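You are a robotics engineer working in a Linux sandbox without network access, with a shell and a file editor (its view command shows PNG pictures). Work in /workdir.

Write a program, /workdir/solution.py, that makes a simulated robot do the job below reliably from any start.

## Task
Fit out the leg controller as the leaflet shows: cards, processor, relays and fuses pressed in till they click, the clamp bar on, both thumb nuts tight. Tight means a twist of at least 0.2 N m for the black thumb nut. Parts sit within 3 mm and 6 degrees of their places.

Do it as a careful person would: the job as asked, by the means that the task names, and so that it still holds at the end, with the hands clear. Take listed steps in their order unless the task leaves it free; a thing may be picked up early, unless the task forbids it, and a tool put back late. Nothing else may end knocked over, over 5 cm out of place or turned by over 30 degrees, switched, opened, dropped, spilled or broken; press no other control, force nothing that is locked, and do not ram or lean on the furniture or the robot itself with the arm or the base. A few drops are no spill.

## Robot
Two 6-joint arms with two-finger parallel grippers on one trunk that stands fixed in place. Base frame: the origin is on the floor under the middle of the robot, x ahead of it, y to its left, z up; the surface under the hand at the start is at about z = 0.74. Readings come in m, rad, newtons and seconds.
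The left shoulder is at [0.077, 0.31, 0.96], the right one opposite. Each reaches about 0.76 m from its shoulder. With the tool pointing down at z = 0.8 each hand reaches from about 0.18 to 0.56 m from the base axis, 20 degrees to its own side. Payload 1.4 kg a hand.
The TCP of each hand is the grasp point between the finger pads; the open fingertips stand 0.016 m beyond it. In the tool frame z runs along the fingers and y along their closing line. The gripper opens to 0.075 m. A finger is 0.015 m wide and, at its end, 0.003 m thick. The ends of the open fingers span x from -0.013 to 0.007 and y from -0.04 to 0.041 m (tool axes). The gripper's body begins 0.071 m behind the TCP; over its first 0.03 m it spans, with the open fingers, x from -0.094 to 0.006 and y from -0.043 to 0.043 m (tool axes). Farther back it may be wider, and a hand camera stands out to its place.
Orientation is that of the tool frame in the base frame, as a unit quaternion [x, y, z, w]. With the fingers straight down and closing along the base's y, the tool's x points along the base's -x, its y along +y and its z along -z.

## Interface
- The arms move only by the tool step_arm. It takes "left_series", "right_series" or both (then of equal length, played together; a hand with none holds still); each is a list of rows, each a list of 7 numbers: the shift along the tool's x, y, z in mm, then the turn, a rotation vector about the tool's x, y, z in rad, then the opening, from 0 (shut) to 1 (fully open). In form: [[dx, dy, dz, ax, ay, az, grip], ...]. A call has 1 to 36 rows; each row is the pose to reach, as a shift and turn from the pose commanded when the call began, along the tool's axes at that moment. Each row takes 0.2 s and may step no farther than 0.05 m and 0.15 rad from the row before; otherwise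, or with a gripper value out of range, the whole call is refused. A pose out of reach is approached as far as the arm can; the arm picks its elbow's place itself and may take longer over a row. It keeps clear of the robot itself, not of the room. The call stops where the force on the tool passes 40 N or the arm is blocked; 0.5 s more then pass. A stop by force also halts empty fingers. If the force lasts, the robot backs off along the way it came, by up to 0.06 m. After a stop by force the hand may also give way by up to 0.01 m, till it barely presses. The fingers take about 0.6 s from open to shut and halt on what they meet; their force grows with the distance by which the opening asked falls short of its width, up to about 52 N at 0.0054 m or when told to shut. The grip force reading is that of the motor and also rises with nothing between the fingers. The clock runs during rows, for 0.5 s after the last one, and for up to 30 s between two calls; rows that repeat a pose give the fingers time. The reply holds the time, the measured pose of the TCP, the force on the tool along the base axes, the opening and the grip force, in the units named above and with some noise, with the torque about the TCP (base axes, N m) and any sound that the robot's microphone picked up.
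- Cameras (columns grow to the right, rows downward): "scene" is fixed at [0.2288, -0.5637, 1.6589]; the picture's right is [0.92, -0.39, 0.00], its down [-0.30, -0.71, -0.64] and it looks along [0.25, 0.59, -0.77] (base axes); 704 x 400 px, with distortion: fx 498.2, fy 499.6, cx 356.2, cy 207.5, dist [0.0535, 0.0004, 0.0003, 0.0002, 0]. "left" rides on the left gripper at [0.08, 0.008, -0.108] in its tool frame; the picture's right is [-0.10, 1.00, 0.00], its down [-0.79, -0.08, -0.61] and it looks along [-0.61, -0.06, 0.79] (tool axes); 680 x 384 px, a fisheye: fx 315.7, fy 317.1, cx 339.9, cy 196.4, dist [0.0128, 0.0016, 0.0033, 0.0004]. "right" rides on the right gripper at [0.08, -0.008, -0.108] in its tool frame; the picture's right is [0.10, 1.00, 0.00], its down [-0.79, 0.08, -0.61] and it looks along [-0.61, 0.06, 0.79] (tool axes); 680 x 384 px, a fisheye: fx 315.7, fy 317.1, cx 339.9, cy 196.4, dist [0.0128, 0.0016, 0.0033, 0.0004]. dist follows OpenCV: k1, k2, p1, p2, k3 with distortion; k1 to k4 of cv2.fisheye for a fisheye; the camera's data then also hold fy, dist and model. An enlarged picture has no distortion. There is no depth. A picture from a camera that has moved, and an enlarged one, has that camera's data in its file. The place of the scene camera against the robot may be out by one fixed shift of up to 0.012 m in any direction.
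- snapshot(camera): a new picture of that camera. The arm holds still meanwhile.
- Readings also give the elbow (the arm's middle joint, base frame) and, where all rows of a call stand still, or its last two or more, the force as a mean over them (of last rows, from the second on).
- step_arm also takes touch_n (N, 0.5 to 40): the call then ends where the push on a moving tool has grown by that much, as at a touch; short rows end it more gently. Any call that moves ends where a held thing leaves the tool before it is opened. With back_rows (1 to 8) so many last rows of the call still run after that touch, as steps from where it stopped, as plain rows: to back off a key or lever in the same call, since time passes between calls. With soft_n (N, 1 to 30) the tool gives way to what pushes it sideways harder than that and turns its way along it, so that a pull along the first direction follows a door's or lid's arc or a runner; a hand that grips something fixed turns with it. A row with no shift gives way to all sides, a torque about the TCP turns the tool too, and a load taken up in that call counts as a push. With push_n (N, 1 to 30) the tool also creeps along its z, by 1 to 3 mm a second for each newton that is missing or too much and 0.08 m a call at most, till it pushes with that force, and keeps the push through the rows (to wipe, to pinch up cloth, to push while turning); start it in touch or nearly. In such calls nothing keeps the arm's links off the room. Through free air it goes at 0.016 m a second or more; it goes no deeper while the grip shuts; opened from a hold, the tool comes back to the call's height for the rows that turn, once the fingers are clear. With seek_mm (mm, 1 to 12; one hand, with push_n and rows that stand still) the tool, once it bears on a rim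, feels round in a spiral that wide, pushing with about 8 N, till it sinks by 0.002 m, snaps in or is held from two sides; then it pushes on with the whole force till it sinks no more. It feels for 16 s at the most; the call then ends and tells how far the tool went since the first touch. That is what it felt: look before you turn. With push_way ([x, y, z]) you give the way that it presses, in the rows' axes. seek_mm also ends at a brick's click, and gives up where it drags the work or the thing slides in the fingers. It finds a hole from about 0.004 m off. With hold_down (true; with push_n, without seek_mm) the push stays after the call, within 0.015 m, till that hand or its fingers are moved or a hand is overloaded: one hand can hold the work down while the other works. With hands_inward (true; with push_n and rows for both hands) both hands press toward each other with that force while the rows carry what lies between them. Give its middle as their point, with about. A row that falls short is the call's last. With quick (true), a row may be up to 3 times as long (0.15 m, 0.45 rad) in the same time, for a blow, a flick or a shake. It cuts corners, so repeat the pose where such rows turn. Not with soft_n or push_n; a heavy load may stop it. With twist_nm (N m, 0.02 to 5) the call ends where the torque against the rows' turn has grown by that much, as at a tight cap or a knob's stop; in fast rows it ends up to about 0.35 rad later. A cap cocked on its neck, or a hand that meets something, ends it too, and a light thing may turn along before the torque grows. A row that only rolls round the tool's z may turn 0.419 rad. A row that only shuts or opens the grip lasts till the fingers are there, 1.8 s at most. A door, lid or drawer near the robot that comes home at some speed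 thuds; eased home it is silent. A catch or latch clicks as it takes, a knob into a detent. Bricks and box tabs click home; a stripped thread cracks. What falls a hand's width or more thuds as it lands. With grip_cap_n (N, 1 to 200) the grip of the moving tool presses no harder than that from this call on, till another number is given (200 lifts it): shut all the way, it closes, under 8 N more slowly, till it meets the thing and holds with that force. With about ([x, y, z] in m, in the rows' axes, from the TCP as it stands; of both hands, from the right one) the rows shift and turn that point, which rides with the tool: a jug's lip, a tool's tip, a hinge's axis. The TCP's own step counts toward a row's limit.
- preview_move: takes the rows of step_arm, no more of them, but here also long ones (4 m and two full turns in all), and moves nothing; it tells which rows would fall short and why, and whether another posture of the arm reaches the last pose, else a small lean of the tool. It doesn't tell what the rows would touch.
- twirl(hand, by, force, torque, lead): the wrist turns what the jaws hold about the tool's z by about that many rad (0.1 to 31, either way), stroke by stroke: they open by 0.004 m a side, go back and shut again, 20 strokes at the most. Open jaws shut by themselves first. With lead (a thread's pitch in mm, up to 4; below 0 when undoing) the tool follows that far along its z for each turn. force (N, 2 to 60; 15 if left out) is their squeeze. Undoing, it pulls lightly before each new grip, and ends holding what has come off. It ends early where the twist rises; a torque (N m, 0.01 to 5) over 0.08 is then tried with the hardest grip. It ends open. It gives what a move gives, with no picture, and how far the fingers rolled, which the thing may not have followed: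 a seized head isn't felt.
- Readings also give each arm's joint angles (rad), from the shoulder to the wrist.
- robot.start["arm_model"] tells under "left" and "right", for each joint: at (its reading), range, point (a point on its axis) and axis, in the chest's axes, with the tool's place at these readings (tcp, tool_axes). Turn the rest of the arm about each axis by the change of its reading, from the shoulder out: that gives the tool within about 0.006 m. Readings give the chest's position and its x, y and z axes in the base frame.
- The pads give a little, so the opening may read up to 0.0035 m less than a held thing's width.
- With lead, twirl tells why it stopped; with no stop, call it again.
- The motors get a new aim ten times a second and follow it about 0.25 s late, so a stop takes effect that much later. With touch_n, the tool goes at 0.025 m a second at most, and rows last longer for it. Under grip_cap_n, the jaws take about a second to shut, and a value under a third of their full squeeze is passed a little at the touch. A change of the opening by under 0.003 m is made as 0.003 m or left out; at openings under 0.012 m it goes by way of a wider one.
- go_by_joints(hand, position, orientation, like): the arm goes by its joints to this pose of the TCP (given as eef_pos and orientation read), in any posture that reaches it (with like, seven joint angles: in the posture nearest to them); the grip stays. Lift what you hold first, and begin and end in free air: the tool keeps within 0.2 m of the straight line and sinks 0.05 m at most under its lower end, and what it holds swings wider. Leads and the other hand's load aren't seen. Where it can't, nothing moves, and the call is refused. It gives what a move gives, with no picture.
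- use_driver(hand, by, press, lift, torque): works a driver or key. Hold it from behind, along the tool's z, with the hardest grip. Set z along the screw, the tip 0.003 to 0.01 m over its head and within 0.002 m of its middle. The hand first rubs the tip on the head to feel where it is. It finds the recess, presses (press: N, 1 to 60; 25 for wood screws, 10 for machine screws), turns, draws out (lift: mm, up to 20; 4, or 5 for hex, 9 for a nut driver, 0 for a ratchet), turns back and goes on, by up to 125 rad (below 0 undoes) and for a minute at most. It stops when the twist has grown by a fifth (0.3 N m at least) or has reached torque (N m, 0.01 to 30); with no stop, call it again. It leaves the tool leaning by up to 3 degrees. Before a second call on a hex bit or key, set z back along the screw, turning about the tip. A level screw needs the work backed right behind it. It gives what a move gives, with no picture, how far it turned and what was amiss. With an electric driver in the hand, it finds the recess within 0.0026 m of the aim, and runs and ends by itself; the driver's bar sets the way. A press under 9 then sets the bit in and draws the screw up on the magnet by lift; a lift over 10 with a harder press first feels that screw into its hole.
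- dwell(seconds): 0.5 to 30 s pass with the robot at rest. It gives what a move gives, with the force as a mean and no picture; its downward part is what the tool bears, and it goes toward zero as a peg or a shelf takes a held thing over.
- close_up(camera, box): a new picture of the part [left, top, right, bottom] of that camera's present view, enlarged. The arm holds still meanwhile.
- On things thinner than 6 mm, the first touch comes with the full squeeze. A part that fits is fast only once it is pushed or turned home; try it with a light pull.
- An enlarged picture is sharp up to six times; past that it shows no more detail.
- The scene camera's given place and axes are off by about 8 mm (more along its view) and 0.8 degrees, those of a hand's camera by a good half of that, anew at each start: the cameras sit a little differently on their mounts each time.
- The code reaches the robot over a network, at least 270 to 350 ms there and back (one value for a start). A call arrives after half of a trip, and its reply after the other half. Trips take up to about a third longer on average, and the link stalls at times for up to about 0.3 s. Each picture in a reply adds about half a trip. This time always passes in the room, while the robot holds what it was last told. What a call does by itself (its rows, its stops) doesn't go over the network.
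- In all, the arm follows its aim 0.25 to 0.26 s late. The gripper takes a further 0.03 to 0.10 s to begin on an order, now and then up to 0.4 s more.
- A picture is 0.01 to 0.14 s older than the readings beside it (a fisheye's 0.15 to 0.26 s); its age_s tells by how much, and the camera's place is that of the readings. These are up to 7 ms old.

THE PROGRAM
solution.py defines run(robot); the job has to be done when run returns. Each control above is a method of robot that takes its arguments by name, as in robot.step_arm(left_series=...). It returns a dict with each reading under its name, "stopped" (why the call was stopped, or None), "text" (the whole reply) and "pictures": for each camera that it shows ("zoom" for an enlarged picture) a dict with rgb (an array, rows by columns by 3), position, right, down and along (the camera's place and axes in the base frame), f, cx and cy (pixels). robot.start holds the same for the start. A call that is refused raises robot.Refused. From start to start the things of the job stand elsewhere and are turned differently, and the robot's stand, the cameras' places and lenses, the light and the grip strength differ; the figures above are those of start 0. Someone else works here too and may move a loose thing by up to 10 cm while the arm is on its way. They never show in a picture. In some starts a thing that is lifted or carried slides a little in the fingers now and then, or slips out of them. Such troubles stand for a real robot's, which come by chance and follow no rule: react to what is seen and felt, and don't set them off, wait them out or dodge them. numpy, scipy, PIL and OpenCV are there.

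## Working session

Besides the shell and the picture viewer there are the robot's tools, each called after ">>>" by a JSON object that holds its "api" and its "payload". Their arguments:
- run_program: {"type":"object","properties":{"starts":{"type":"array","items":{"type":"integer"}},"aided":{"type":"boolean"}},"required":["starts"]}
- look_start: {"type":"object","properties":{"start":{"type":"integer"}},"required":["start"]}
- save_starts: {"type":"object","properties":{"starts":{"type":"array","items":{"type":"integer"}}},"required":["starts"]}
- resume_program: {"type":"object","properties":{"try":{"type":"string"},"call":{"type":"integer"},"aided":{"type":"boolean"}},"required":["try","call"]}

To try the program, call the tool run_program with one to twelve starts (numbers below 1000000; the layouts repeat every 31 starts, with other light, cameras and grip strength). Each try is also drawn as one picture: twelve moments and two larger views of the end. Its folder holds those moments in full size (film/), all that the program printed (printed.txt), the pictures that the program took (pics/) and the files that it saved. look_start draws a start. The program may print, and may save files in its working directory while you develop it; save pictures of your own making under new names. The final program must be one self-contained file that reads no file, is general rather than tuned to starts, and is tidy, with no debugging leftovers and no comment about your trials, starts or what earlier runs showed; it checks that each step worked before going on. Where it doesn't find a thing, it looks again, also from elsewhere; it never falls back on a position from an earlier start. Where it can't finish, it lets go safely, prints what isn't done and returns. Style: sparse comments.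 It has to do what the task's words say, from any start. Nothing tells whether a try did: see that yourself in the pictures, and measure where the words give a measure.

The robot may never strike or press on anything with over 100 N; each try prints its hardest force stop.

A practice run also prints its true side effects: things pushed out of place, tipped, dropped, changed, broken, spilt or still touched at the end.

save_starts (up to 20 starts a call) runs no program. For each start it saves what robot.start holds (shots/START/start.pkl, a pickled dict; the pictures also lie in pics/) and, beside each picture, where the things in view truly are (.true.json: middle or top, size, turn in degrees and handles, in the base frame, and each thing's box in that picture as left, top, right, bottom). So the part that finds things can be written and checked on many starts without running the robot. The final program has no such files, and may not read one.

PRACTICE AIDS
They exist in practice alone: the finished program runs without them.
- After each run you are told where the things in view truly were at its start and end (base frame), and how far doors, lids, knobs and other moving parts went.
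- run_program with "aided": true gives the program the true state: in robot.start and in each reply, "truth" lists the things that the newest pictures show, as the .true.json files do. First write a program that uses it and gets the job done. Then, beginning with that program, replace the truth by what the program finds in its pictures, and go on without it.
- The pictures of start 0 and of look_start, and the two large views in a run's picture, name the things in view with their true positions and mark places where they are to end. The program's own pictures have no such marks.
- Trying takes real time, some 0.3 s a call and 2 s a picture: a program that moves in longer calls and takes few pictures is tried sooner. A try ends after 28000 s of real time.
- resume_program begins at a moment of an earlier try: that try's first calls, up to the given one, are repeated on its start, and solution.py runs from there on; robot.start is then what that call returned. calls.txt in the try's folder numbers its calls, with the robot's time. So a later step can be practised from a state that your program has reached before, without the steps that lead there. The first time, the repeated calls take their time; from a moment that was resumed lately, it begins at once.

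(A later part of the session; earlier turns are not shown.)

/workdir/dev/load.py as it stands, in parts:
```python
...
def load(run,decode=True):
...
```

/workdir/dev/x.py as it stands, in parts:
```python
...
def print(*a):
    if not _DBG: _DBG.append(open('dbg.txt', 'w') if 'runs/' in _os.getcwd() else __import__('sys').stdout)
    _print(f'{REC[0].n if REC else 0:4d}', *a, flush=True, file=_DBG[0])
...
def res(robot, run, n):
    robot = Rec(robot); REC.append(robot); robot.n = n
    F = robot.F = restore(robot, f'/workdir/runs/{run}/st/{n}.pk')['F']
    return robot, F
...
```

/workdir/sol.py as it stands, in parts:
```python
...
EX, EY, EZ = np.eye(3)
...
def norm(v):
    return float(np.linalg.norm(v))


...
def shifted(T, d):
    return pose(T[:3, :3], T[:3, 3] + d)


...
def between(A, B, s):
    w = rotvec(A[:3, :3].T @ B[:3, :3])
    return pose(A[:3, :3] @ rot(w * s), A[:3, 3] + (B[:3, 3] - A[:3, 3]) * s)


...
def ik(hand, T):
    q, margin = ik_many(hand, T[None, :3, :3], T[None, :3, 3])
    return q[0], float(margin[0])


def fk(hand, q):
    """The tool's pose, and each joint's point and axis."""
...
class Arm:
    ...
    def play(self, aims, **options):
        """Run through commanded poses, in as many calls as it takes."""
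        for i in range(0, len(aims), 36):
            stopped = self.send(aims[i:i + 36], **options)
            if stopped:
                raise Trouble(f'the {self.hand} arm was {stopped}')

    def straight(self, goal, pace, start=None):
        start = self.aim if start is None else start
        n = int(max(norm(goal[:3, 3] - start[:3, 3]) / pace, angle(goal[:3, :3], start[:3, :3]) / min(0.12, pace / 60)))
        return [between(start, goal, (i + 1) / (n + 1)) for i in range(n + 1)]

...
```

View /workdir/runs/043_start3/film.png

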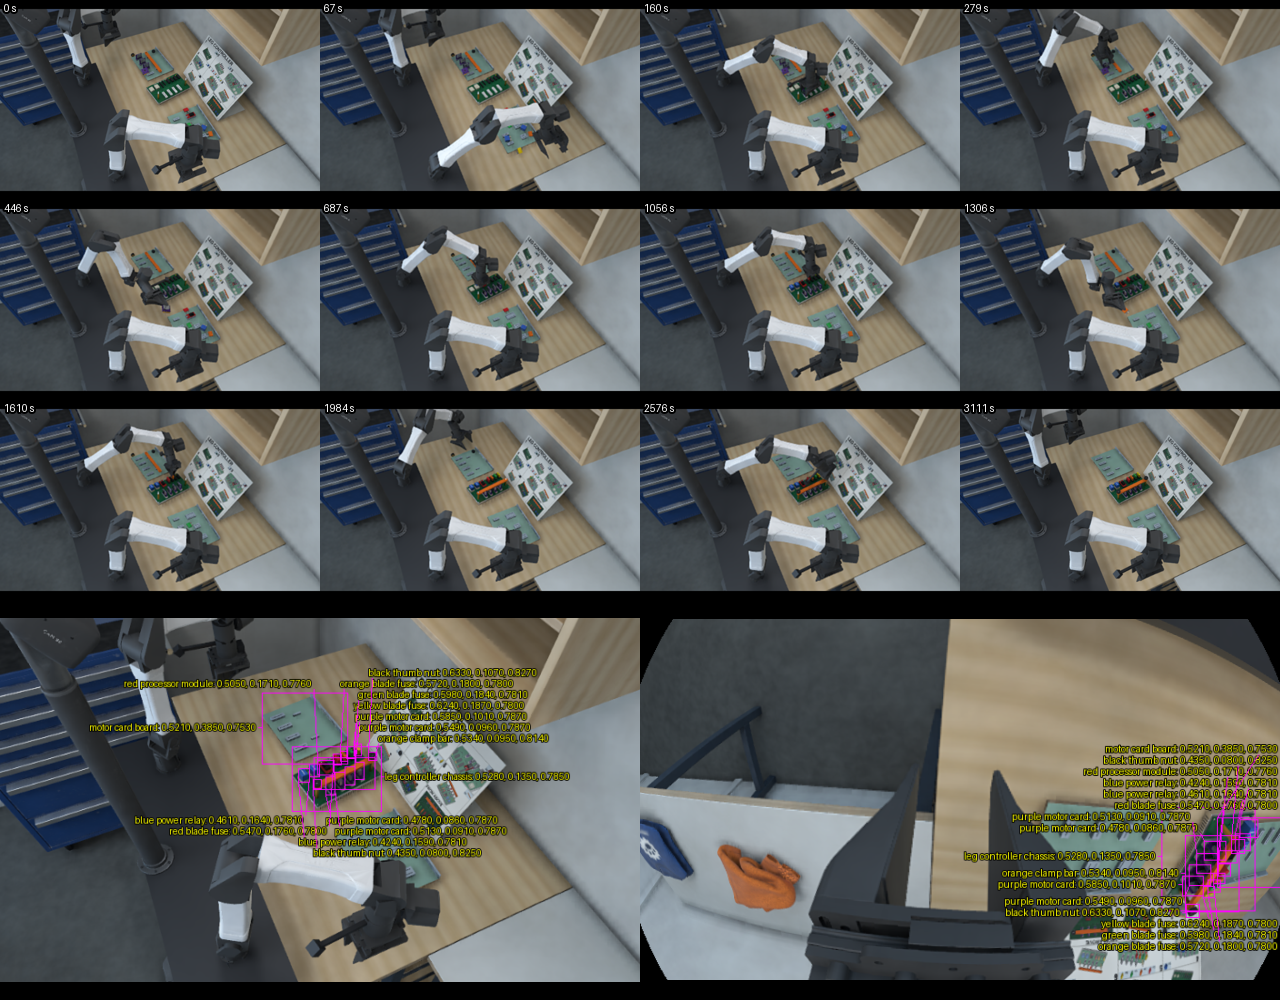

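```bash
cd /workdir && export OMP_NUM_THREADS=1 OPENBLAS_NUM_THREADS=1 && cat dev/fr.py dev/x.py dev/p2.py dev/re.py; python3 -m dev.fr 043_start1 left 418 432 | cut -c1-200
```

```text
# python3 -m dev.fr RUN hand a b : joint motion and lead per call (mrad)
from dev.re import *
from sol import *
def row(r): return pose(rot(np.array(r[3:6])),r[:3])
run,h=sys.argv[1:3]; spans=np.array(sys.argv[3:],int).reshape(-1,2); L=[e for e in load(run,False) if e[1]!='note']
aim=T0=tool_pose(L[0][3],h); q=ik(h,aim)[0]
f=lambda v:' '.join(f'{x:3.0f}' for x in v)
for n,name,k,r in L[1:]:
    if h+'_eef_pos' not in r: continue
    T=tool_pose(r,h); rows=k.get(h+'_series'); q2=ik(h,T)[0]
    if name=='go_by_joints' and k['hand']==h: aim=pose(Rotation.from_quat(k['orientation']).as_matrix(),np.array(k['position'])*1000)
    elif rows:
        aim=T if r['stopped'] else aim@row(rows[-1])
        if any(a<=n<=b for a,b in spans): print(n,len(rows),'|',f((q2-q)*1000),'|',f((ik(h,aim)[0]-q2)*1000),'|',(T[:3,3]-T0[:3,3]).round(1))
    q,T0=q2,T
DEBUG = True
def fmt(T): return f'{T[:3, 3].round(1)}r{(rotvec(T[:3, :3]) / DEG).round(1)}'.replace('  ', ' ').replace('[ ', '[')
_print = print
_DBG = []
def print(*a):
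    if not _DBG: _DBG.append(open('dbg.txt', 'w') if 'runs/' in _os.getcwd() else __import__('sys').stdout)
    _print(f'{REC[0].n if REC else 0:4d}', *a, flush=True, file=_DBG[0])
REC = []
def point(robot, **k):
    save(robot, f'ck{robot.n}.pk', **k); print('CHECKPOINT', robot.n)
import traceback
def res(robot, run, n):
    robot = Rec(robot); REC.append(robot); robot.n = n
    F = robot.F = restore(robot, f'/workdir/runs/{run}/st/{n}.pk')['F']
    return robot, F
def TRUTH(F, name):
    return [(t['centre'], t['yaw'], t['tilt']) for t in F.robot.truth if name in t['name'] and 'board' not in t['name']]
def run(robot):
    s = _os.getcwd().split('_start')[1].split('/')[0]
    robot, F = res(robot, '038_start' + s, {'8': 529, '14': 751}[s])
    kind = [k for k in KINDS if k.name == 'orange fuse'][0]
    print(F.persist(F.fit, kind), TRUTH(F, 'orange blade'))
from dev.vis import *
import sol,glob,io,pickle
exec(open('/workdir/dev/rec.py').read().replace("class Rec:","class Rec:"),sol.__dict__); exec(open('/workdir/dev/x.py').read(),sol.__dict__)
class Replay:
    def __init__(s,run,n):
        s.L=[e for e in load(run,False) if e[1]!='note']; s.n=n; s.start=s.L[0][3]
    def __getattr__(s,name):
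        def call(**k):
            s.n+=1; e=s.L[s.n]; assert e[0]==s.n and e[1]==name,(s.n,e[1],name)
            for p in e[3].get('pictures',{}).values(): rgb(p)
            return e[3]
        return call
def runname(p): return glob.glob(f'/workdir/runs/{p}')[0].split('/')[-1]
def state(run,n):
    r=Replay(run,n); d=sol.restore(r,(glob.glob(f'/workdir/runs/{run}/ck{n}.pk')+[f'/workdir/runs/{run}/st/{n}.pk'])[0]); sol.REC[:]=[r]; return r,d
   0 420 2 |  -0  -9   8  -5   0  -1 |  -1  15 -27  14   1   2 | [ 0.4 -0.4  3. ]
   0 421 3 |  -2  20 -56  37  10  -4 |  -2   1  -5   6   3  -1 | [ 1.1 -0.5  3.7]
   0 422 6 |  -7  -2 -29  31  16  -9 |  -2   2  -1   3   1  -0 | [-1.9 -0.8  7.8]
   0 423 5 |  -1 -62 159 -86  -1   1 |  -1   1 -14   9  -0   0 | [-6.2  4.4 -9.6]
   0 424 3 |   0  -2 -35  18   4  -1 |  -0   1  12  -4  -4   2 | [ 3.6 -2.3 10.9]
   0 426 3 |   0   1  36 -15  -2   3 |   0  -2  -6  -1  -3  -0 | [ -3.6   3.1 -10.9]
   0 427 3 |   1   1 -17  -1  -3  -1 |   1  -3   7  -7  -1  -0 | [ 3.2 -2.5  4.9]
   0 428 4 |   3  -0  27 -18  -1   0 |   1  -4  -1  -3   0  -0 | [-0.4  2.7 -7.2]
   0 429 5 |   1  -1   6 -11   3  -5 |   4  -4   3  -2  -2   5 | [ 1.3  0.1 -1.1]
   0 430 3 |   1  -5   0   1  -1   4 |   6   0   4  -2  -2   5 | [0.6 0.  2.7]
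   0 431 4 |   3   4   4  -3  -0  -0 |   4  -0   1   2  -3   5 | [ 0.7  1.9 -3.2]
   0 432 2 |   1  -4   9  -7  -3   1 |   2   5  -4   4  -0   5 | [ 0.   0.  -0.1]
```

```bash
cd /workdir && ls runs/043_start1/st | sort -n | awk '$1+0>410 && $1+0<440' | tr '\n' ' '; cat build.py; cat > dev/g1.py <<'EOF'
def run(robot):
    robot, F = res(robot, '043_start1', 424)
    arm = [a for a in F.arms if a.part][0]
    base = shifted(arm.aim, 20 * EZ)
    arm.play(arm.straight(base, 3) + [base] * 2)
    rng = np.random.default_rng(1)
    goals = [shifted(base, rng.uniform(-4, 4, 3)) for _ in range(14)]
    f = lambda v: ' '.join(f'{x:4.0f}' for x in v)
    def ease(goal, n):
        return [between(arm.aim, goal, (1 - math.cos(math.pi * (i + 1) / n)) / 2) for i in range(n)]
    def dither(goal, amp, n):
        q = ik(arm.hand, goal)[0]
        return [fk(arm.hand, q + amp * (1 - i / n) * (-1) ** i)[0] for i in range(n)] + [goal]
    def slow_dither(goal, amp, n):
        q = ik(arm.hand, goal)[0]
        return [fk(arm.hand, q + amp * (1 - i / n) * math.sin(i * math.pi / 2))[0] for i in range(n)] + [goal]
    A = np.array([1, 1, 1, 1, 1, 1]) * 0.012
    modes = {'now': lambda g: arm.straight(g, 2) + [g], 'slow': lambda g: arm.straight(g, 0.5) + [g], 'ease8': lambda g: ease(g, 8) + [g],
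             'dither': lambda g: arm.straight(g, 2) + dither(g, A, 8), 'sdither': lambda g: arm.straight(g, 2) + slow_dither(g, A, 16)}
    for name, mode in modes.items():
        out = []
        for g in goals:
            q0 = arm.q
            arm.play(mode(g))
            lead = (ik(arm.hand, arm.aim)[0] - arm.q) * 1000
            out.append(np.r_[lead, arm.lead])
            print(name, f((arm.q - q0) * 1000), '|', f(lead), '|', arm.lead.round(1))
        print('SUM', name, np.mean(out, 0).round(1), np.std(out, 0).round(1))
EOF
python3 build.py dev/g1.py
```

```text
414.pk 418.pk 424.pk 435.pk 439.pk import sys,glob
def build(main=None,out='solution.py',only=None):
    s=''
    for f in sorted(glob.glob('/workdir/src/*.py')):
        s+=open(f).read().rstrip('\n')+'\n\n\n'
    s=s.rstrip('\n')+'\n'
    open('/workdir/sol.py','w').write(s)
    if main:
        s+='\n\n'+open('/workdir/dev/rec.py').read()+'\n\n'+open('/workdir/dev/x.py').read()+'\n\n'+open(main).read()
    if out: open('/workdir/'+out,'w').write(s)
if __name__=='__main__':
    a=sys.argv[1] if len(sys.argv)>1 else 'lib'
    if a=='lib': build(None,None)
    elif a=='final': build()
    else: build(a)
```

>>> {"api": "resume_program", "payload": {"try": "043_start1", "call": 424, "aided": true}}

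```text
start 1: the program ran to its end; ended at 1179 s after 71 calls; force stops 0; side effects: ctl fuse red is still touched; picture: runs/044_start1/film.png
truly, at the start (base frame, m): leg controller chassis middle [0.497, -0.07, 0.785], turned 3.0 degrees; orange clamp bar middle [0.548, 0.226, 0.763], turned -92.0 degrees; purple motor card middle [0.484, 0.31, 0.775], turned -92.0 degrees; purple motor card middle [0.482, 0.254, 0.775], turned -92.0 degrees; purple motor card middle [0.481, 0.198, 0.775], turned -92.0 degrees; purple motor card middle [0.457, 0.11, 0.756], turned 1.0 degrees; yellow blade fuse middle [0.562, -0.362, 0.755], turned 100.0 degrees; green blade fuse middle [0.484, -0.219, 0.755], turned -176.0 degrees; orange blade fuse middle [0.475, -0.445, 0.755], turned -76.0 degrees; red blade fuse middle [0.458, -0.273, 0.755], turned -108.0 degrees; blue power relay middle [0.609, -0.494, 0.754], turned -59.0 degrees; blue power relay middle [0.413, -0.437, 0.751], turned 7.0 degrees; red processor module middle [0.537, -0.205, 0.762], turned -174.0 degrees; black thumb nut middle [0.505, 0.361, 0.752], turned 149.0 degrees; black thumb nut middle [0.621, 0.248, 0.758], turned 126.0 degrees; fuse and relay board middle [0.53, -0.326, 0.753], turned -87.0 degrees
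truly, at the end (base frame, m): leg controller chassis middle [0.497, -0.07, 0.785], turned 3.0 degrees; orange clamp bar middle [0.548, 0.226, 0.763], turned -92.0 degrees; purple motor card middle [0.551, -0.024, 0.788], turned 3.0 degrees; purple motor card middle [0.479, -0.029, 0.787], turned 3.0 degrees; purple motor card middle [0.443, -0.031, 0.787], turned 3.0 degrees; purple motor card middle [0.515, -0.027, 0.787], turned 3.0 degrees; yellow blade fuse middle [0.562, -0.362, 0.755], turned 100.0 degrees; green blade fuse middle [0.484, -0.219, 0.755], turned -176.0 degrees; orange blade fuse middle [0.475, -0.445, 0.755], turned -76.0 degrees; red blade fuse middle [0.469, -0.113, 0.821], turned 2.0 degrees; blue power relay middle [0.599, -0.103, 0.781], turned 3.0 degrees; blue power relay middle [0.561, -0.105, 0.782], turned -177.0 degrees; red processor module middle [0.517, -0.107, 0.777], turned 3.0 degrees; black thumb nut middle [0.504, 0.361, 0.752], turned 149.0 degrees; black thumb nut middle [0.621, 0.248, 0.758], turned 126.0 degrees; fuse and relay board middle [0.53, -0.326, 0.753], turned -87.0 degrees
```

```bash
cd /workdir && grep -e SUM runs/044_start1/dbg.txt | sed 's/  */ /g'; grep -e ' now ' -e ' slow ' -e ' dither ' runs/044_start1/dbg.txt | grep -v SUM | cut -c6-
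```

```text
 439 SUM now [ -0. 9.3 -23.5 13.2 -2.1 1.8 0.4 -0.7 1.4] [ 2. 14.9 22.8 13. 1.9 2.6 1.5 1.5 3.9]
 453 SUM slow [ 0.4 5. -12.3 6.5 -1.5 1.9 0.4 -0.3 0.7] [ 2. 10.7 14. 8.8 2. 2.9 1. 1. 2.9]
 467 SUM ease8 [ 1. 2.8 -9.9 5.7 -1.7 2.3 0.6 -0. 1.2] [ 2. 10. 11.5 7.5 2. 2.8 0.6 1.3 3.4]
 481 SUM dither [ 0.1 -2.1 4.7 -4. 0.1 -0.4 0.2 -0. -0.1] [ 1. 8.7 17.8 10.9 1.4 1.9 1.1 0.7 3. ]
 495 SUM sdither [ 0.7 -7. 13. -9.3 0.3 0. 0.5 0.1 0.4] [ 1.1 7.4 16.8 9.8 1.6 1.7 1. 1. 2. ]
now    2   -4   41  -17    1    0 |    2   -9   -4   -0   -5    6 | [ 2.  -0.8  6.2]
now   -0   38 -116   56   -1    1 |   -0   44  -76   40   -2    2 | [ 0.5 -1.  -3.2]
now   -1    4  -20   -1    0   -2 |    1   17  -16   23   -2    4 | [-2.9  2.6 -6.3]
now   -2  -64  142  -62    1   -1 |   -2   -7   16   -2   -2    1 | [-2.5  0.6 -1.2]
now    2   -1   15   -2   -0    2 |   -1   11  -24   10   -3    3 | [ 0.8 -1.7  0.9]
now   -4   33  -72   26    1   -3 |   -3   31  -59   36   -1    0 | [-1.1 -1.6 -1.3]
now   -2    3    7   15   -1    2 |   -2    1  -24    6    0   -2 | [ 1.6 -3.1  6.5]
now   -1  -12    9   -5    0   -1 |    2    7  -28   14   -1    2 | [ 2.  -0.7  4. ]
now    6   26  -60   21    1    4 |    5   20  -30   20   -6    7 | [ 1.1  1.7 -2.7]
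now   -6   14  -20   19   -2   -3 |   -2  -10    8   -6    1   -2 | [-0.3 -1.5  3.6]
now   -0   -7    6  -12    2   -1 |   -0   19  -31   17   -2    0 | [-0.2 -0.5 -1.8]
now    5   10   -8   14   -2    4 |    2   -0  -14    6   -4    4 | [ 1.7 -0.4  4.4]
now   -5  -61  135  -75    0   -4 |   -1    2  -18    6   -0   -0 | [ 1.2 -2.   4.3]
now    1   -5    2    2   -0   -1 |   -1    4  -28   14   -1    2 | [ 1.4 -1.8  5.6]
slow    4    5   -5   -2   -2    3 |    3    9  -19    6   -2    6 | [ 2.5 -0.1  0.8]
slow   -1   80 -175   85    2    2 |    1   20  -33   18   -3    2 | [ 0.3  0.3 -2. ]
slow    0    3   -0    1    0   -2 |    1   -5    8   -1   -3    4 | [-0.4  0.5  0.6]
slow   -3  -89  187  -86    1   -1 |    0   -4   -5   -2   -3    0 | [ 1.4 -1.6  4.2]
slow    3    1  -13   -3   -3    1 |    1   12  -18   11   -1    2 | [ 0.4  0.4 -1.9]
slow   -3   51 -105   49    1   -3 |   -2   14  -20   15    1   -1 | [-1.3 -0.1 -2.6]
slow   -1  -10   26   -1    1   -1 |   -1   -3   -3    0    0   -1 | [ 0.1 -1.1  2.6]
slow    3   -6    9   -0    2   -1 |   -1   -3   -7    3   -3    3 | [ 0.2 -1.5  4.1]
slow    4   14  -32    9   -2    4 |    5   21  -37   21   -5    8 | [ 2.   1.2 -1.5]
slow   -6    8  -12   11   -2   -4 |   -2   -2   -8    3    2   -1 | [ 0.1 -1.2  3.2]
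slow    1   -1   -9   -4    1    1 |   -1   21  -31   19    0   -0 | [-0.7 -0.1 -3.4]
slow    4    6  -20   17    1    1 |    3    6   -1    4   -4    6 | [ 0.2  1.9 -3.1]
slow   -3  -41  120  -60   -0   -1 |   -1  -12   10  -11   -0   -1 | [ 0.5 -1.6  4.1]
slow    0  -10   11   -3    0   -0 |   -0   -4   -9    3   -1    1 | [ 1.1 -1.2  4.7]
dither    7   13  -15    5   -3    9 |    1   -9   13   -9   -0   -2 | [ 0.5 -0.   1.7]
dither   -1   85 -169   87   -3   -4 |   -1   -4   -6    0    4   -1 | [ 1.2 -1.   3.9]
dither   -2  -38   39  -25    6   -1 |    1   12   -5    7   -2    1 | [-1.1  1.4 -5.7]
dither   -2  -65  134  -58   -1    0 |   -1  -10   34  -22    1   -4 | [-1.5  0.3 -3.8]
dither    1   -2   32  -27    1   -4 |    1    9  -23   15   -1    4 | [ 1.  -0.2  1.7]
dither   -5   69 -138   76    2   -2 |    0   -8    8  -10   -0   -0 | [ 1.2 -0.9  2.4]
dither   -1  -39   52  -26    0   -2 |   -0    4   -1    0   -0    1 | [-0.2  0.1 -1.9]
dither    2    7  -24   20   -2    6 |    1   -9   27  -17    0   -2 | [-0.2  0.7 -2.2]
dither   10   48  -60   30   -6   10 |   -0  -20   25  -20    2   -3 | [ 1.3 -1.   4.4]
dither  -13  -35   41  -26    8  -16 |    0   -0    2   -1   -0    0 | [-0.1  0.1 -0.4]
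dither    2   14  -12    4   -1    4 |    0    8  -18    7   -0   -2 | [ 1.  -0.7  0.8]
dither    9   -7    9   -0   -3    4 |   -0    5  -18   10   -1    2 | [ 0.5 -0.6  2. ]
dither   -7  -47   87  -55    2   -5 |   -2   -7   26  -11    1   -1 | [-2.4  1.  -3.9]
dither   -2   -8   16    5    1    0 |    2   -1    3   -5   -1    0 | [1.3 0.4 0. ]
```

```bash
cd /workdir && export OMP_NUM_THREADS=1 OPENBLAS_NUM_THREADS=1 && cat dev/ld.py; sed -n 1,60p src/27_kinds.py; grep -n "def fuse_model" -A12 src/25_things.py
```

```text
# python3 -m dev.ld RUNNO... : landings, belief against truth
from dev.re import *
from sol import *
import re as _re, pickle
def vec(l): return np.array([float(x) for x in l.split('[')[1].split(']')[0].split()])
def truths(run):
    f=f'/workdir/runs/{run}/truth.pk'
    try: return pickle.load(open(f,'rb'))
    except Exception: pass
    T={n:r['truth'] for n,name,k,r in load(run,False) if name=='close_up' and r.get('truth')}
    pickle.dump(T,open(f,'wb')); return T
rows=[]
for no in sys.argv[1:]:
  for d in sorted(glob.glob(f'/workdir/runs/{no}_*')):
    run=d.split('/')[-1]; T=truths(run); lines=open(d+'/dbg.txt').read().split('\n'); pend=[]
    for i,l in enumerate(lines):
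        w=l.split()
        if len(w)>2 and w[1]=='bring': hand=w[2]
        if len(w)>2 and w[1]=='landed':
            nxt=next((m for m in lines[i+1:] if ' offset ' in m),None)
            if nxt: pend.append((int(w[0]),vec(l),int(nxt.split()[0]),vec(nxt),hand))
        if len(w)>2 and w[1]=='time':
            name=' '.join(w[2:-2]); n=int(w[0]); key=name.split()[0] if 'fuse' in name else name.split()[-1]
            def find(m,near=None):
                c=[np.array(t['centre'])*1000 for t in T.get(m,[]) if key in t['name'] and name.split()[-1] in t['name'] and 'board' not in t['name']]
                return min(c,key=lambda p:norm(p-near)) if c and near is not None else c
            if pend and key not in('bar','nut'):
                m=pend[-1][2]; ch=[t for t in T[m] if 'chassis' in t['name']]
                if ch:
                    top=[p for p in find(m) if norm(p[:2]-np.array(ch[0]['centre'][:2])*1000)<130]
                    last=max(top,key=lambda p:p[2]) if top else None
                    refs=[find(k,last) for k in T if n<k<n+150] if last is not None else []
                    refs=[p for p in refs if p is not None and len(p) and norm(p-last)<14]
                    if refs:
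                        ref=np.mean(refs[:6],0); R=rot(EZ*ch[0]['yaw']*DEG)
                        for a,la,b,of,h in pend:
                            p=find(b,ref)
                            if p is not None and len(p): rows.append((run,a,name,h,la,of,R.T@(p-ref)))
            pend=[]
pickle.dump(rows,open('/workdir/tmp/ld.pk','wb'))
for kind,top in (('card',7.55),('processor',7),('relay',10),('fuse',10.8)):
    R=[r for r in rows if kind in r[2] and norm(r[6][:2])<9]
    if not R: continue
    la,of,tr=[np.array([r[k] for r in R]) for k in (4,5,6)]; ok=tr[:,2]<top-1.5
    print(kind,len(R),'in',ok.sum(),'| landed rms ok',np.sqrt((la[ok,:2]**2).mean(0)),'bad',np.sqrt((la[~ok,:2]**2).mean(0)),'| belief-truth rms ok',np.sqrt(((of-tr)[ok]**2).mean(0)),'bad',np.sqrt(((of-tr)[~ok]**2).mean(0)))
    if kind=='fuse':
        for r in R:
            if r[6][2]>top-1.5: print('  ',r[0][4:],r[1],r[3][0],r[4],r[5],r[6].round(1))
class Kind:
    """A sort of part: its looks, its seats on the chassis, and the pairs of faces that it can be held by.

    A pair of faces is (axis, the box between them as three ranges, what it costs to use it).
    `travel` is how far the part sinks from where it first touches its seat;
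    `fussiness` is the cost per mm of holding it off its middle meanwhile; `crown` is where to press it.
    """

    def __init__(self, name, model, colours, seats, travel, faces, crown=None, turns=1, fussiness=0.1):
        self.name, self.model, self.colours, self.travel, self.faces = name, model, colours, travel, faces
        self.seats = [pose(None, seat) for seat in seats]
        self.symmetries = np.array([pose(rot(EZ * 2 * math.pi * k / turns)) for k in range(turns)])
        self.round, self.fussiness, self.crown = turns > 4, fussiness, crown
        self.body = (model.low[0] + model.high[0]) / 2

    def nearest(self, T, like):
        """Of the poses that look the same as T, the one that is turned most like another."""
        if self.round:
            return pose(frame(T[:3, 2], like[:3, 1]), T[:3, 3])
        return min(T @ self.symmetries, key=lambda S: angle(S[:3, :3], like[:3, :3]))

    def turn(self, A, B):
        return angle(self.nearest(A, B)[:3, :3], B[:3, :3])

    def tumbled(self, T):
        """The other ways that the body can lie in the same place."""
        out = []
        for R in Rotation.create_group('O').as_matrix():
            S = T @ pose(R, self.body - R @ self.body)
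            if all(self.turn(S, other) > 0.5 for other in out):
                out.append(S)
        return out

    def laid_flat(self, T):
        up = T[:3, np.abs(T[2, :3]).argmax()]
        return turned(T, np.cross(up, EZ) * np.sign(up[2]), apply(T, self.body))


CARDS = Kind('motor card', CARD, ['purple', 'gold'], CARD_SEATS, 7.55,
             [(0, [(-1.2, 9), (-15, 15), (13, 36)], 0), (1, [(-0.8, 0.8), (-22, 22), (0, 38)], 0.3),
              (1, [(1, 9), (-15.1, 15.1), (13, 36)], 0.2), (2, [(-0.8, 0.8), (-2, 19), (-7.5, 38)], 4)], (2, 0, 38))
PROCESSORS = Kind('processor', PROCESSOR, ['red', 'black'], [PROCESSOR_SEAT], 7.0,
                  [(0, [(-9, 9), (-9, 17), (4, 16)], 0), (1, [(-9, 9), (-9, 17), (4, 16)], 0),
                   (0, [(-14, 14), (-27, 27), (2.5, 4)], 0.4), (1, [(-14, 14), (-27, 27), (2.5, 4)], 0.8)], (0, 0, 16))
RELAYS = Kind('relay', RELAY, ['blue'], RELAY_SEATS, 10.0,
              [(0, [(-11, 11), (-14, 14), (0, 25)], 0), (1, [(-11, 11), (-14, 14), (0, 25)], 0),
               (2, [(-6.5, 6.5), (-11, 11), (-10, 25)], 4)], (0, 0, 25), turns=2)
FUSE_KINDS = [Kind(colour + ' fuse', FUSES[colour], [colour], [seat], 10.8,
                   [(0, [(-4.3, 4.3), (-14.4, 14.4), (0, 21)], 0), (1, [(-4.2, 4.2), (-14.4, 14.4), (0, 21)], 0),
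                    (2, [(-0.4, 0.4), (-12, 12), (-10.8, 21)], 4)], (0, 0, 21), turns=2)
              for colour, seat in zip(FUSE_COLOURS, FUSE_SEATS)][::-1]
BARS = Kind('clamp bar', BAR, ['orange'], [(0, 42, POST_TOP)], STUD_TOP - POST_TOP,
            [(1, [(-90, 90), (-10, 10), (0, 8)], 0), (2, [(-90, 90), (-10, 10), (0, 8)], 1)], turns=2, fussiness=0)
NUTS = Kind('thumb nut', NUT, ['dark', 'gold'], [(*post, POST_TOP + BAR_HEIGHT) for post in POSTS],
            STUD_TOP - POST_TOP - BAR_HEIGHT,
            [(1, [(-0.5, 0.5), (-12.7, 12.7), (5, 15)], 0), (2, [(-6, 6), (-6, 6), (0, 15)], 1)], turns=24)
HOLDERS = ([(CARDS, CARD_BOARD, (x, -58.1, 20.1)) for x in (-84, -28, 28, 84)] +
           [(PROCESSORS, FUSE_BOARD, (-72, 25, 19.3))] + [(RELAYS, FUSE_BOARD, (x, 24.9, 22)) for x in (5, 77)] +
           [(kind, FUSE_BOARD, (x, -62.1, 23.2)) for kind in FUSE_KINDS for x in (-84, -28, 28, 84)])
KINDS = [CARDS, PROCESSORS, RELAYS, *FUSE_KINDS, BARS, NUTS]
108:def fuse_model(colour):
109-    return Model([box(span(0, 8.4), span(0, 28.8), (0, 19.5), colour, 0.7),
110-                  box(span(0, 9.4), span(0, 29), (17.8, 21), colour, 0.6)] +
111-                 [box(span(0, 0.8), span(y, 7.8), (-10.8, 0), 'metal') for y in (-8.2, 8.2)])
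112-
113-
114-def bar_model():
115-    a = np.linspace(-1, 1, 9) * math.pi / 2
116-    end = np.c_[100 + 10 * np.cos(a), 10 * np.sin(a)]
117-    low, high = [np.c_[np.vstack([end, -end]), np.full(18, z)] for z in (0, BAR_HEIGHT)]
118-    return Model([Solid(low, high, 'orange', smooth=True)] +
119-                 [rod((x, 0), 3.3, span(z, 0.04), 'slot', sides=12) for x in (-100, 100) for z in (0, BAR_HEIGHT)])
120-
```

```bash
cd /workdir && export OMP_NUM_THREADS=1 OPENBLAS_NUM_THREADS=1 && cat > dev/ld2.py <<'EOF'
from dev.re import *
from sol import *
import pickle
rows=pickle.load(open('/workdir/tmp/ld.pk','rb')); cache={}
out=[]
for run,a,name,h,la,of,tr in rows:
    if run not in cache:
        cache={run:{n:(r.get('left_joint angles'),r.get('right_joint angles')) for n,nm,k,r in load(run,False) if nm=='step_arm'}}
    q=cache[run].get(a)
    if not q or norm(tr[:2])>9: continue
    q=q[0 if h=='left' else 1]
    top={'card':7.55,'processor':7,'relay':10,'fuse':10.8}[name.split()[-1]]
    out.append((q[3],q[1],la[0],la[1],la[2]-top,tr[2]<top-1.5,'fuse' in name,*(of-tr)))
o=np.array(out,float)
for lo,hi in ((0,.55),(.55,.7),(.7,.9),(.9,1.2),(1.2,1.6),(1.6,3)):
    s=o[(o[:,0]>=lo)&(o[:,0]<hi)]
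    if len(s): f=s[s[:,6]>0]; print(lo,hi,len(s),'ctl rms',np.sqrt((s[:,2:4]**2).mean(0)).round(2),'in',s[:,5].sum(),'| fuses',len(f),'in',f[:,5].sum(), 'belief rms',np.sqrt((f[:,7:]**2).mean(0)).round(1) if len(f) else '')
EOF
python3 -m dev.ld 043 | grep -v '^  '; python3 -m dev.ld2
```

```text
   0 0.55 0.7 10 ctl rms [1.12 1.35] in 2.0 | fuses 8 in 0.0 belief rms [0.4 2.5 1.7]
   0 0.7 0.9 36 ctl rms [1.03 0.79] in 18.0 | fuses 22 in 6.0 belief rms [0.5 1.6 1.4]
   0 0.9 1.2 55 ctl rms [0.8  0.99] in 28.0 | fuses 26 in 7.0 belief rms [0.5 2.1 2.1]
   0 1.2 1.6 28 ctl rms [0.75 0.76] in 17.0 | fuses 12 in 5.0 belief rms [0.6 1.9 1.3]
   0 1.6 3 6 ctl rms [0.57 0.64] in 3.0 | fuses 4 in 2.0 belief rms [0.8 1.3 1.6]
```

```bash
cd /workdir && cat > dev/fl.py <<'EOF'
import glob,sys,collections
C=collections.Counter()
for d in sorted(glob.glob(f'/workdir/runs/{sys.argv[1]}_*')):
    L=[l for l in open(d+'/dbg.txt') if len(l.split())>1]
    kind=None
    for i,l in enumerate(L):
        w=l.split()
        if w[1]=='plan': kind=w[3] if w[3][0].isalpha() and w[3]!='inf' else w[2]
        if w[1]=='landed' and kind not in('bar','nut'):
            seq=[]
            for m in L[i+1:]:
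                t=m.split()[1]
                if t in('landed','time','TROUBLE','inspect'): break
                if t in('offset','press') or (t=='!' and 'snap' in m): seq.append(t[0])
            s=''.join(seq); n=len(s)-len(s.lstrip('o')); ok=len(s)>n
            C[kind,'in@%d'%n if ok else 'fail']+=1
for k in sorted(C): print(k,C[k])
EOF
python3 dev/fl.py 043; W=220 dev/lg 043_start14 513 560 | head -40
```

```text
 513 time red fuse 827 63
 519 inspect orange fuse 0.8 0.53 [736.9 -346.4 746.7]r[-118.3 -13.3 -122.2] 2 [ 0.9 -1.5 2.4]
 519 plan orange fuse inf None
 519 shifts [(np.float64(6.9), array([-75., 0.])), (np.float64(7.2), array([-83., -34.])), (np.float64(7.3), array([-83., 34.])), (np.float64(7.5), array([-90., 0.]))]
 519 drag right [ 746. -344. 749.] [-75. 0. 0.] [739.1 -342.6 763.2]r[116.7 89.5 30.7]
 530 gone [-2.5 0.6 -0. ] [-4.13 -0.05 5.03]
 531 gone [-12.6 2.2 -0. ] [ 4.96 -0.32 3.27]
 532 gone [-26.9 3.9 -0. ] [ 6.76 -0.36 2.82]
 533 gone [-42.1 5.6 -0. ] [ 5.48 -0.71 3.1 ]
 534 gone [-56.8 4.2 -0. ] [4.97 0.07 2.35]
 535 gone [-71.1 0.6 -0. ] [4.82 0.79 2.66]
 541 inspect orange fuse 0.77 0.59 [674.1 -345.1 746. ]r[-117.3 -16.1 -120.1] 3 [ 6.1 -0.7 -1. ]
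 541 plan orange fuse 6.6 ('right', '[14.7 0. -1.4]r[90. -0. -155.9]', 28.8, '[672.4 -345.7 759. ]r[-20.3 147.5 5.9]')
 552 miss [-9.8 -2.6 -6.8]
 552 TROUBLE Trouble the fingers did not get round the orange fuse 
 554 ! stopped in row 3 (right hand): the force on the tool passed its limit at 40 N (the readings are from after the stop); the commanded pose is now the measured one None
 554 TROUBLE Trouble the right arm was stopped in row 3 (right hand): the force on the tool passed its limit at 40 N (the readings are from after the stop); the commanded pose is now the measured one 
 557 ! stopped in row 7 (right hand): the force on the tool passed its limit at 40 N (the readings are from after the stop); the commanded pose is now the measured one None
 557 TROUBLE Trouble the right arm was stopped in row 7 (right hand): the force on the tool passed its limit at 40 N (the readings are from after the stop); the commanded pose is now the measured one Traceback (most recent call last):
  File "/workdir/dev/fl.py", line 1, in <module>
    import glob,sys,collections
    import re
  File "/workdir/dev/re.py", line 1, in <module>
    from dev.vis import *
  File "/workdir/dev/vis.py", line 1, in <module>
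    from dev.load import *
  File "/workdir/dev/load.py", line 1, in <module>
    import pickle,cv2,numpy as np,sys
    __all__.extend([x for x in dir() if re.match("[A-Z][A-Z0-9_]+$", x)])
AttributeError: module 're' has no attribute 'match' (consider renaming '/workdir/dev/re.py' since it has the same name as the standard library module named 're' and prevents importing that standard library module)
```

```bash
cd /workdir && export OMP_NUM_THREADS=1 OPENBLAS_NUM_THREADS=1 && python3 -m dev.fl 043; python3 -m dev.tr 043_start14 541 560 right "orange blade" | cut -c1-170; python3 -m dev.tx 043_start14 right 548 552 554 | cut -c1-200
```

```text
('card', 'fail') 4
('card', 'in@1') 28
('card', 'in@2') 4
('fuse', 'fail') 45
('fuse', 'in@1') 22
('fuse', 'in@2') 6
('processor', 'in@1') 2
('processor', 'in@2') 6
('relay', 'fail') 3
('relay', 'in@1') 15
('relay', 'in@2') 1
541 pic [('orange blade fuse', [0.682, -0.343, 0.744], -165.0, 88)]
542 step_arm 14 [ -6.1 -15.2  26.8] [ 676.7 -336.6  805.1] [1.01, 0.05, -0.23] 39.7 {} 
543 pic [('orange blade fuse', [0.682, -0.343, 0.744], -165.0, 88)]
544 step_arm 4 [ 4.  -5.1  8.4] [ 681.  -339.9  799.6] [9.0, -1.0, -1.3] 39.7 {} 
545 step_arm 7 [ 6.8 -5.6  9.5] [ 683.8 -346.4  791.2] [-0.4, 0.5, -0.3] 39.7 {} 
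546 step_arm 3 [3.2 0.8 1.5] [ 680.4 -346.8  786. ] [-4.7, 1.5, 0.3] 39.7 {} 
547 pic [('orange blade fuse', [0.682, -0.343, 0.744], -165.0, 88)]
548 step_arm 4 [2.8 0.2 6.6] [ 681.  -344.8  776.9] [3.1, -0.6, -1.5] 39.7 {} 
549 step_arm 3 [1.1 1.2 5.4] [ 680.  -345.5  763.7] [8.7, -0.5, -1.4] 39.7 {} 
550 step_arm 4 [-2.8  0.4  2.4] [ 683.9 -344.4  764.6] [9.3, -0.8, -2.0] 39.7 {} 
551 step_arm 3 [-1.   1.8  0. ] [ 688.  -344.3  777.1] [-8.9, 0.1, 1.5] 39.7 {} 
552 step_arm 8 [6.9 2.2 5.9] [ 689.6 -343.4  776.5] [-7.5, 0.1, 1.3] 39.7 {} 
553 step_arm   [ 682.1 -342.6  763.7] [-23.7, 2.7, 1.6] 39.7 {} 
554 step_arm 3 [-13.3   0.7  -6. ] [ 683.5 -342.7  760.3] [8.0, -0.1, -1.9] 39.7 {} stopped in row 3 (right hand): the force on the tool passed 
555 step_arm   [ 685.4 -343.   764.3] [4.7, 0.4, 0.5] 39.7 {} 
556 step_arm 2 [0. 0. 0.] [ 685.4 -343.   764.3] [4.61, -0.98, 0.18] 39.7 {} 
557 step_arm 7 [-18.7  -0.9 -26. ] [ 663.1 -340.8  762.2] [7.4, -0.6, -0.7] 39.7 {} stopped in row 7 (right hand): the force on the tool passed 
558 step_arm   [ 665.9 -341.2  764.6] [8.3, -1.9, 0.2] 39.7 {} 
559 step_arm 2 [0. 0. 0.] [ 665.9 -341.2  764.6] [8.18, -0.92, 0.14] 39.7 {} 
560 step_arm 6 [-13.3  -1.1 -19.4] [ 668.5 -341.7  792.5] [-6.5, 1.2, 0.2] 39.7 {} 
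548 step_arm [ 2.78  0.16  6.58  0.   -0.   -0.    0.53] q [-0.098, 1.388, 0.0, 0.443, 0.754, 1.403, -0.271] tq [0.0, 0.06, 0.0]
    right joints allow a turn about the tool's z of: [2.269, -1.745] | stops so far: 1
552 step_arm [ 6.86  2.25  5.94 -0.01  0.02  0.    0.53] q [-0.094, 1.405, 0.0, 0.424, 0.721, 1.403, -0.272] tq [-0.03, -0.06, 0.02]
    right joints allow a turn about the tool's z of: [2.269, -1.745] | stops so far: 1
554 step_arm [-13.3    0.73  -6.03   0.    -0.03  -0.01   0.53] q [-0.094, 1.421, 0.0, 0.445, 0.716, 1.403, -0.279] tq [0.02, 0.07, -0.01]
    right joints allow a turn about the tool's z of: [2.269, -1.745] | stops so far: 2, the hardest at 40 N | stopped in row 3 (right hand): the force on the tool passed its limit at 40 N (the reading
```

```bash
cd /workdir && export OMP_NUM_THREADS=1 OPENBLAS_NUM_THREADS=1 && awk '$1>=624 && $1<=712' runs/043_start14/dbg.txt | grep -v -e holder -e anchored | sed 's/  */ /g' | cut -c1-200; python3 -m dev.tr 043_start14 668 697 left "green blade" | cut -c1-170
```

```text
 624 time orange fuse 967 74
 629 inspect green fuse 0.67 0.63 [477.2 -59. 744.9]r[79.6 60.8 -79.6] 1 [ 1.9 0.2 -0.3]
 629 plan green fuse 5.1 ('right', '[-14.5 0. 11.3]r[142.8 0. 109.6]', 28.8, '[474.3 -69.7 759.3]r[-102.7 132.5 12.1]')
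 631 sight 0.75 130 0.89 727 [-1.1 0.9 1.3] 0.2
 634 sight 0.75 123 0.88 698 [-0.5 -0.2 -0.3] 0.3
 639 miss [ 0.2 -0.9 0.7]
 640 shut 27.9 28.8
 643 hold 0.73 0.73 115 [0.1 -0. 0.4]r[-0.2 -1. -0. ] 27.9
 643 bring right inf 4.3 ('[0. 3.3 22.9]r[119.3 119.3 -15.7]', '[386.1 -119.7 854.9]r[-33.5 38.6 89.6]')
 645 hold 0.81 0.82 137 27.9
 647 sight 0.78 78 0.83 323 [-1.1 0.8 -0.1] 1.0
 651 sight 0.74 85 0.8 293 [ 0.3 -1. 0.1] 2.1
 656 miss [-0.6 -1.2 1. ]
 657 shut 8.7 8.6
 662 hold 0.36 0.4 77 [-0.1 -2.7 -3.5]r[0.7 -1.9 -0.8] 8.4
 662 bring left 0.5 0.5 False
 662 way [ 5. -2.]
 664 hold 0.36 0.38 64 8.4
 664 offset [-1.5 -4.1 39.8]r[-0.5 -0.2 0.3]
 668 hold 0.35 0.37 64 8.4
 668 offset [1.4 -0.8 23. ]r[-0.2 -0.3 0.2]
 673 landed [-0.2 1. 8.5]r[0.1 0. 0.1] [0. 0.]
 676 offset [0.3 1.1 8.9]r[0.2 -0. 0.4]
 680 offset [0.2 0.8 8.8]r[0.6 -0.9 -0.2]
 681 press 13 [-1.3 0.2 -7.6]r[-0.7 0.7 0.6]
 682 press 16 [0.3 -2. -8.2]r[-0.4 1. 0.5]
 683 press 19 [-0.6 -1.9 -7.7]r[-0.3 0.8 0.6]
 684 press 22 [-0.7 -2.2 -7.6]r[-0.5 0.5 0.5]
 685 press 25 [-0.5 -2.1 -7.4]r[-0.2 0.8 0.3]
 687 hold 0.33 0.31 60 8.4
 687 offset [-1.1 2.3 8.7]r[0.7 -0.2 -0. ]
 694 pushed? 0.37 0.5 [-0.3 2.1 -0.9]
 694 inspect green fuse 0.1 0.73 [432.8 37.8 793.3]r[155.9 3.3 75.6] 129 [2. 3.7 1.2]
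 697 inspect green fuse 0.09 0.64 [435.9 36.5 788.7]r[158.5 3.1 79.2] 127 [ 5.2 2.7 -3.2]
 697 TROUBLE Lost the green fuse is not where it was 
 706 pushed? 0.43 0.47 [ 0.3 -0.5 1.2]
668 pic [('green blade fuse', [0.443, 0.03, 0.805], 1.0, 1)]
669 step_arm 3 [ 1.1 -0.3  3.2] [443.3  33.4 816. ] [-0.7, -1.0, 1.2] 8.4 {} 
670 step_arm 2 [0.4 0.5 1.3] [443.5  33.7 813.5] [1.3, -1.8, 1.3] 8.4 {} 
671 step_arm 4 [ 0.  -0.1  2. ] [443.5  33.2 812.3] [-1.5, -0.9, -0.5] 8.4 {} 
672 step_arm 3 [ 0.3 -0.1  2.1] [443.9  33.  810.9] [0.2, 0.0, 0.8] 8.4 {} 
673 step_arm 4 [ 0.4 -0.4  2.6] [442.8  33.  807.8] [0.1, 0.4, 0.2] 8.4 {} 
674 step_arm 7 [ 14.9 -12.6  19.8] [442.3  32.9 806.8] [-1.1, 0.62, 7.72] 8.4 {} 
675 step_arm 5 [-14.9  10.4 -22.6] [442.   32.1 808.3] [4.0, -3.1, 0.9] 8.4 {} 
676 pic [('green blade fuse', [0.442, 0.032, 0.791], 1.0, 1)]
677 step_arm 7 [ 14.  -13.6  21.8] [441.1  32.7 806.8] [-0.63, 0.49, 7.47] 8.4 {} 
678 step_arm 2 [0. 0. 0.] [441.3  32.9 806.3] [-0.33, 0.37, 9.56] 8.4 {'push_n': 10, 'seek_mm': 4} 
679 go_by_joints   [441.9  31.9 808.1] [3.0, -2.3, 1.9] 8.4 {'hand': 'left'} 
680 pic [('green blade fuse', [0.442, 0.032, 0.791], 0.0, 0)]
681 step_arm 13 [0. 0. 0.] [443.1  33.1 808. ] [-2.3, 0.5, 0.6] 8.4 {} 
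682 step_arm 15 [0. 0. 0.] [439.9  33.2 808.3] [3.4, -1.6, 0.2] 8.4 {} 
683 step_arm 17 [0. 0. 0.] [440.5  33.  808.1] [-2.6, 3.0, -0.8] 8.4 {} 
684 step_arm 18 [0. 0. 0.] [440.9  33.7 808. ] [0.2, 0.5, 0.4] 8.4 {} 
685 step_arm 19 [0. 0. 0.] [440.5  33.1 807.8] [0.0, -0.3, -0.6] 8.4 {} 
686 step_arm 2 [-0.2 -0.8 -1.5] [440.9  33.5 807.8] [0.9, -0.9, 0.4] 8.4 {} 
687 pic [('green blade fuse', [0.441, 0.034, 0.791], 0.0, 1)]
688 step_arm 2 [-0.8 -0.5 -0.2] [440.6  33.2 807.7] [0.6, 0.6, 1.4] 8.4 {} 
689 step_arm 1 [0. 0. 0.] [440.4  33.4 807.3] [1.85, -1.21, 0.1] 16.4 {'grip_cap_n': 200} 
690 step_arm 9 [ -8.1  -0.  -38.3] [440.   34.5 842.3] [-4.0, 3.4, -1.1] 16.4 {} 
691 step_arm 12 [-33.3 -21.4   1.5] [419.8   2.1 854.8] [-2.35, 3.57, -0.48] 75.0 {} 
692 pic [('green blade fuse', [0.454, 0.034, 0.779], -178.0, 180)]
693 step_arm 18 [14.7 21.4 -0.4] [432.5  22.  860.7] [0.43, -0.77, 0.1] 75.0 {} 
694 pic [('green blade fuse', [0.454, 0.034, 0.779], -178.0, 180)]
695 step_arm 23 [ 101.5 -452.2  -93.4] [270.5 451.2 980.1] [-0.2, -0.5, -1.2] 75.0 {} 
696 step_arm   [270.6 451.3 980.1] [0.17, -0.21, 0.23] 75.0 {} 
697 pic [('green blade fuse', [0.454, 0.034, 0.779], -178.0, 180)]
```

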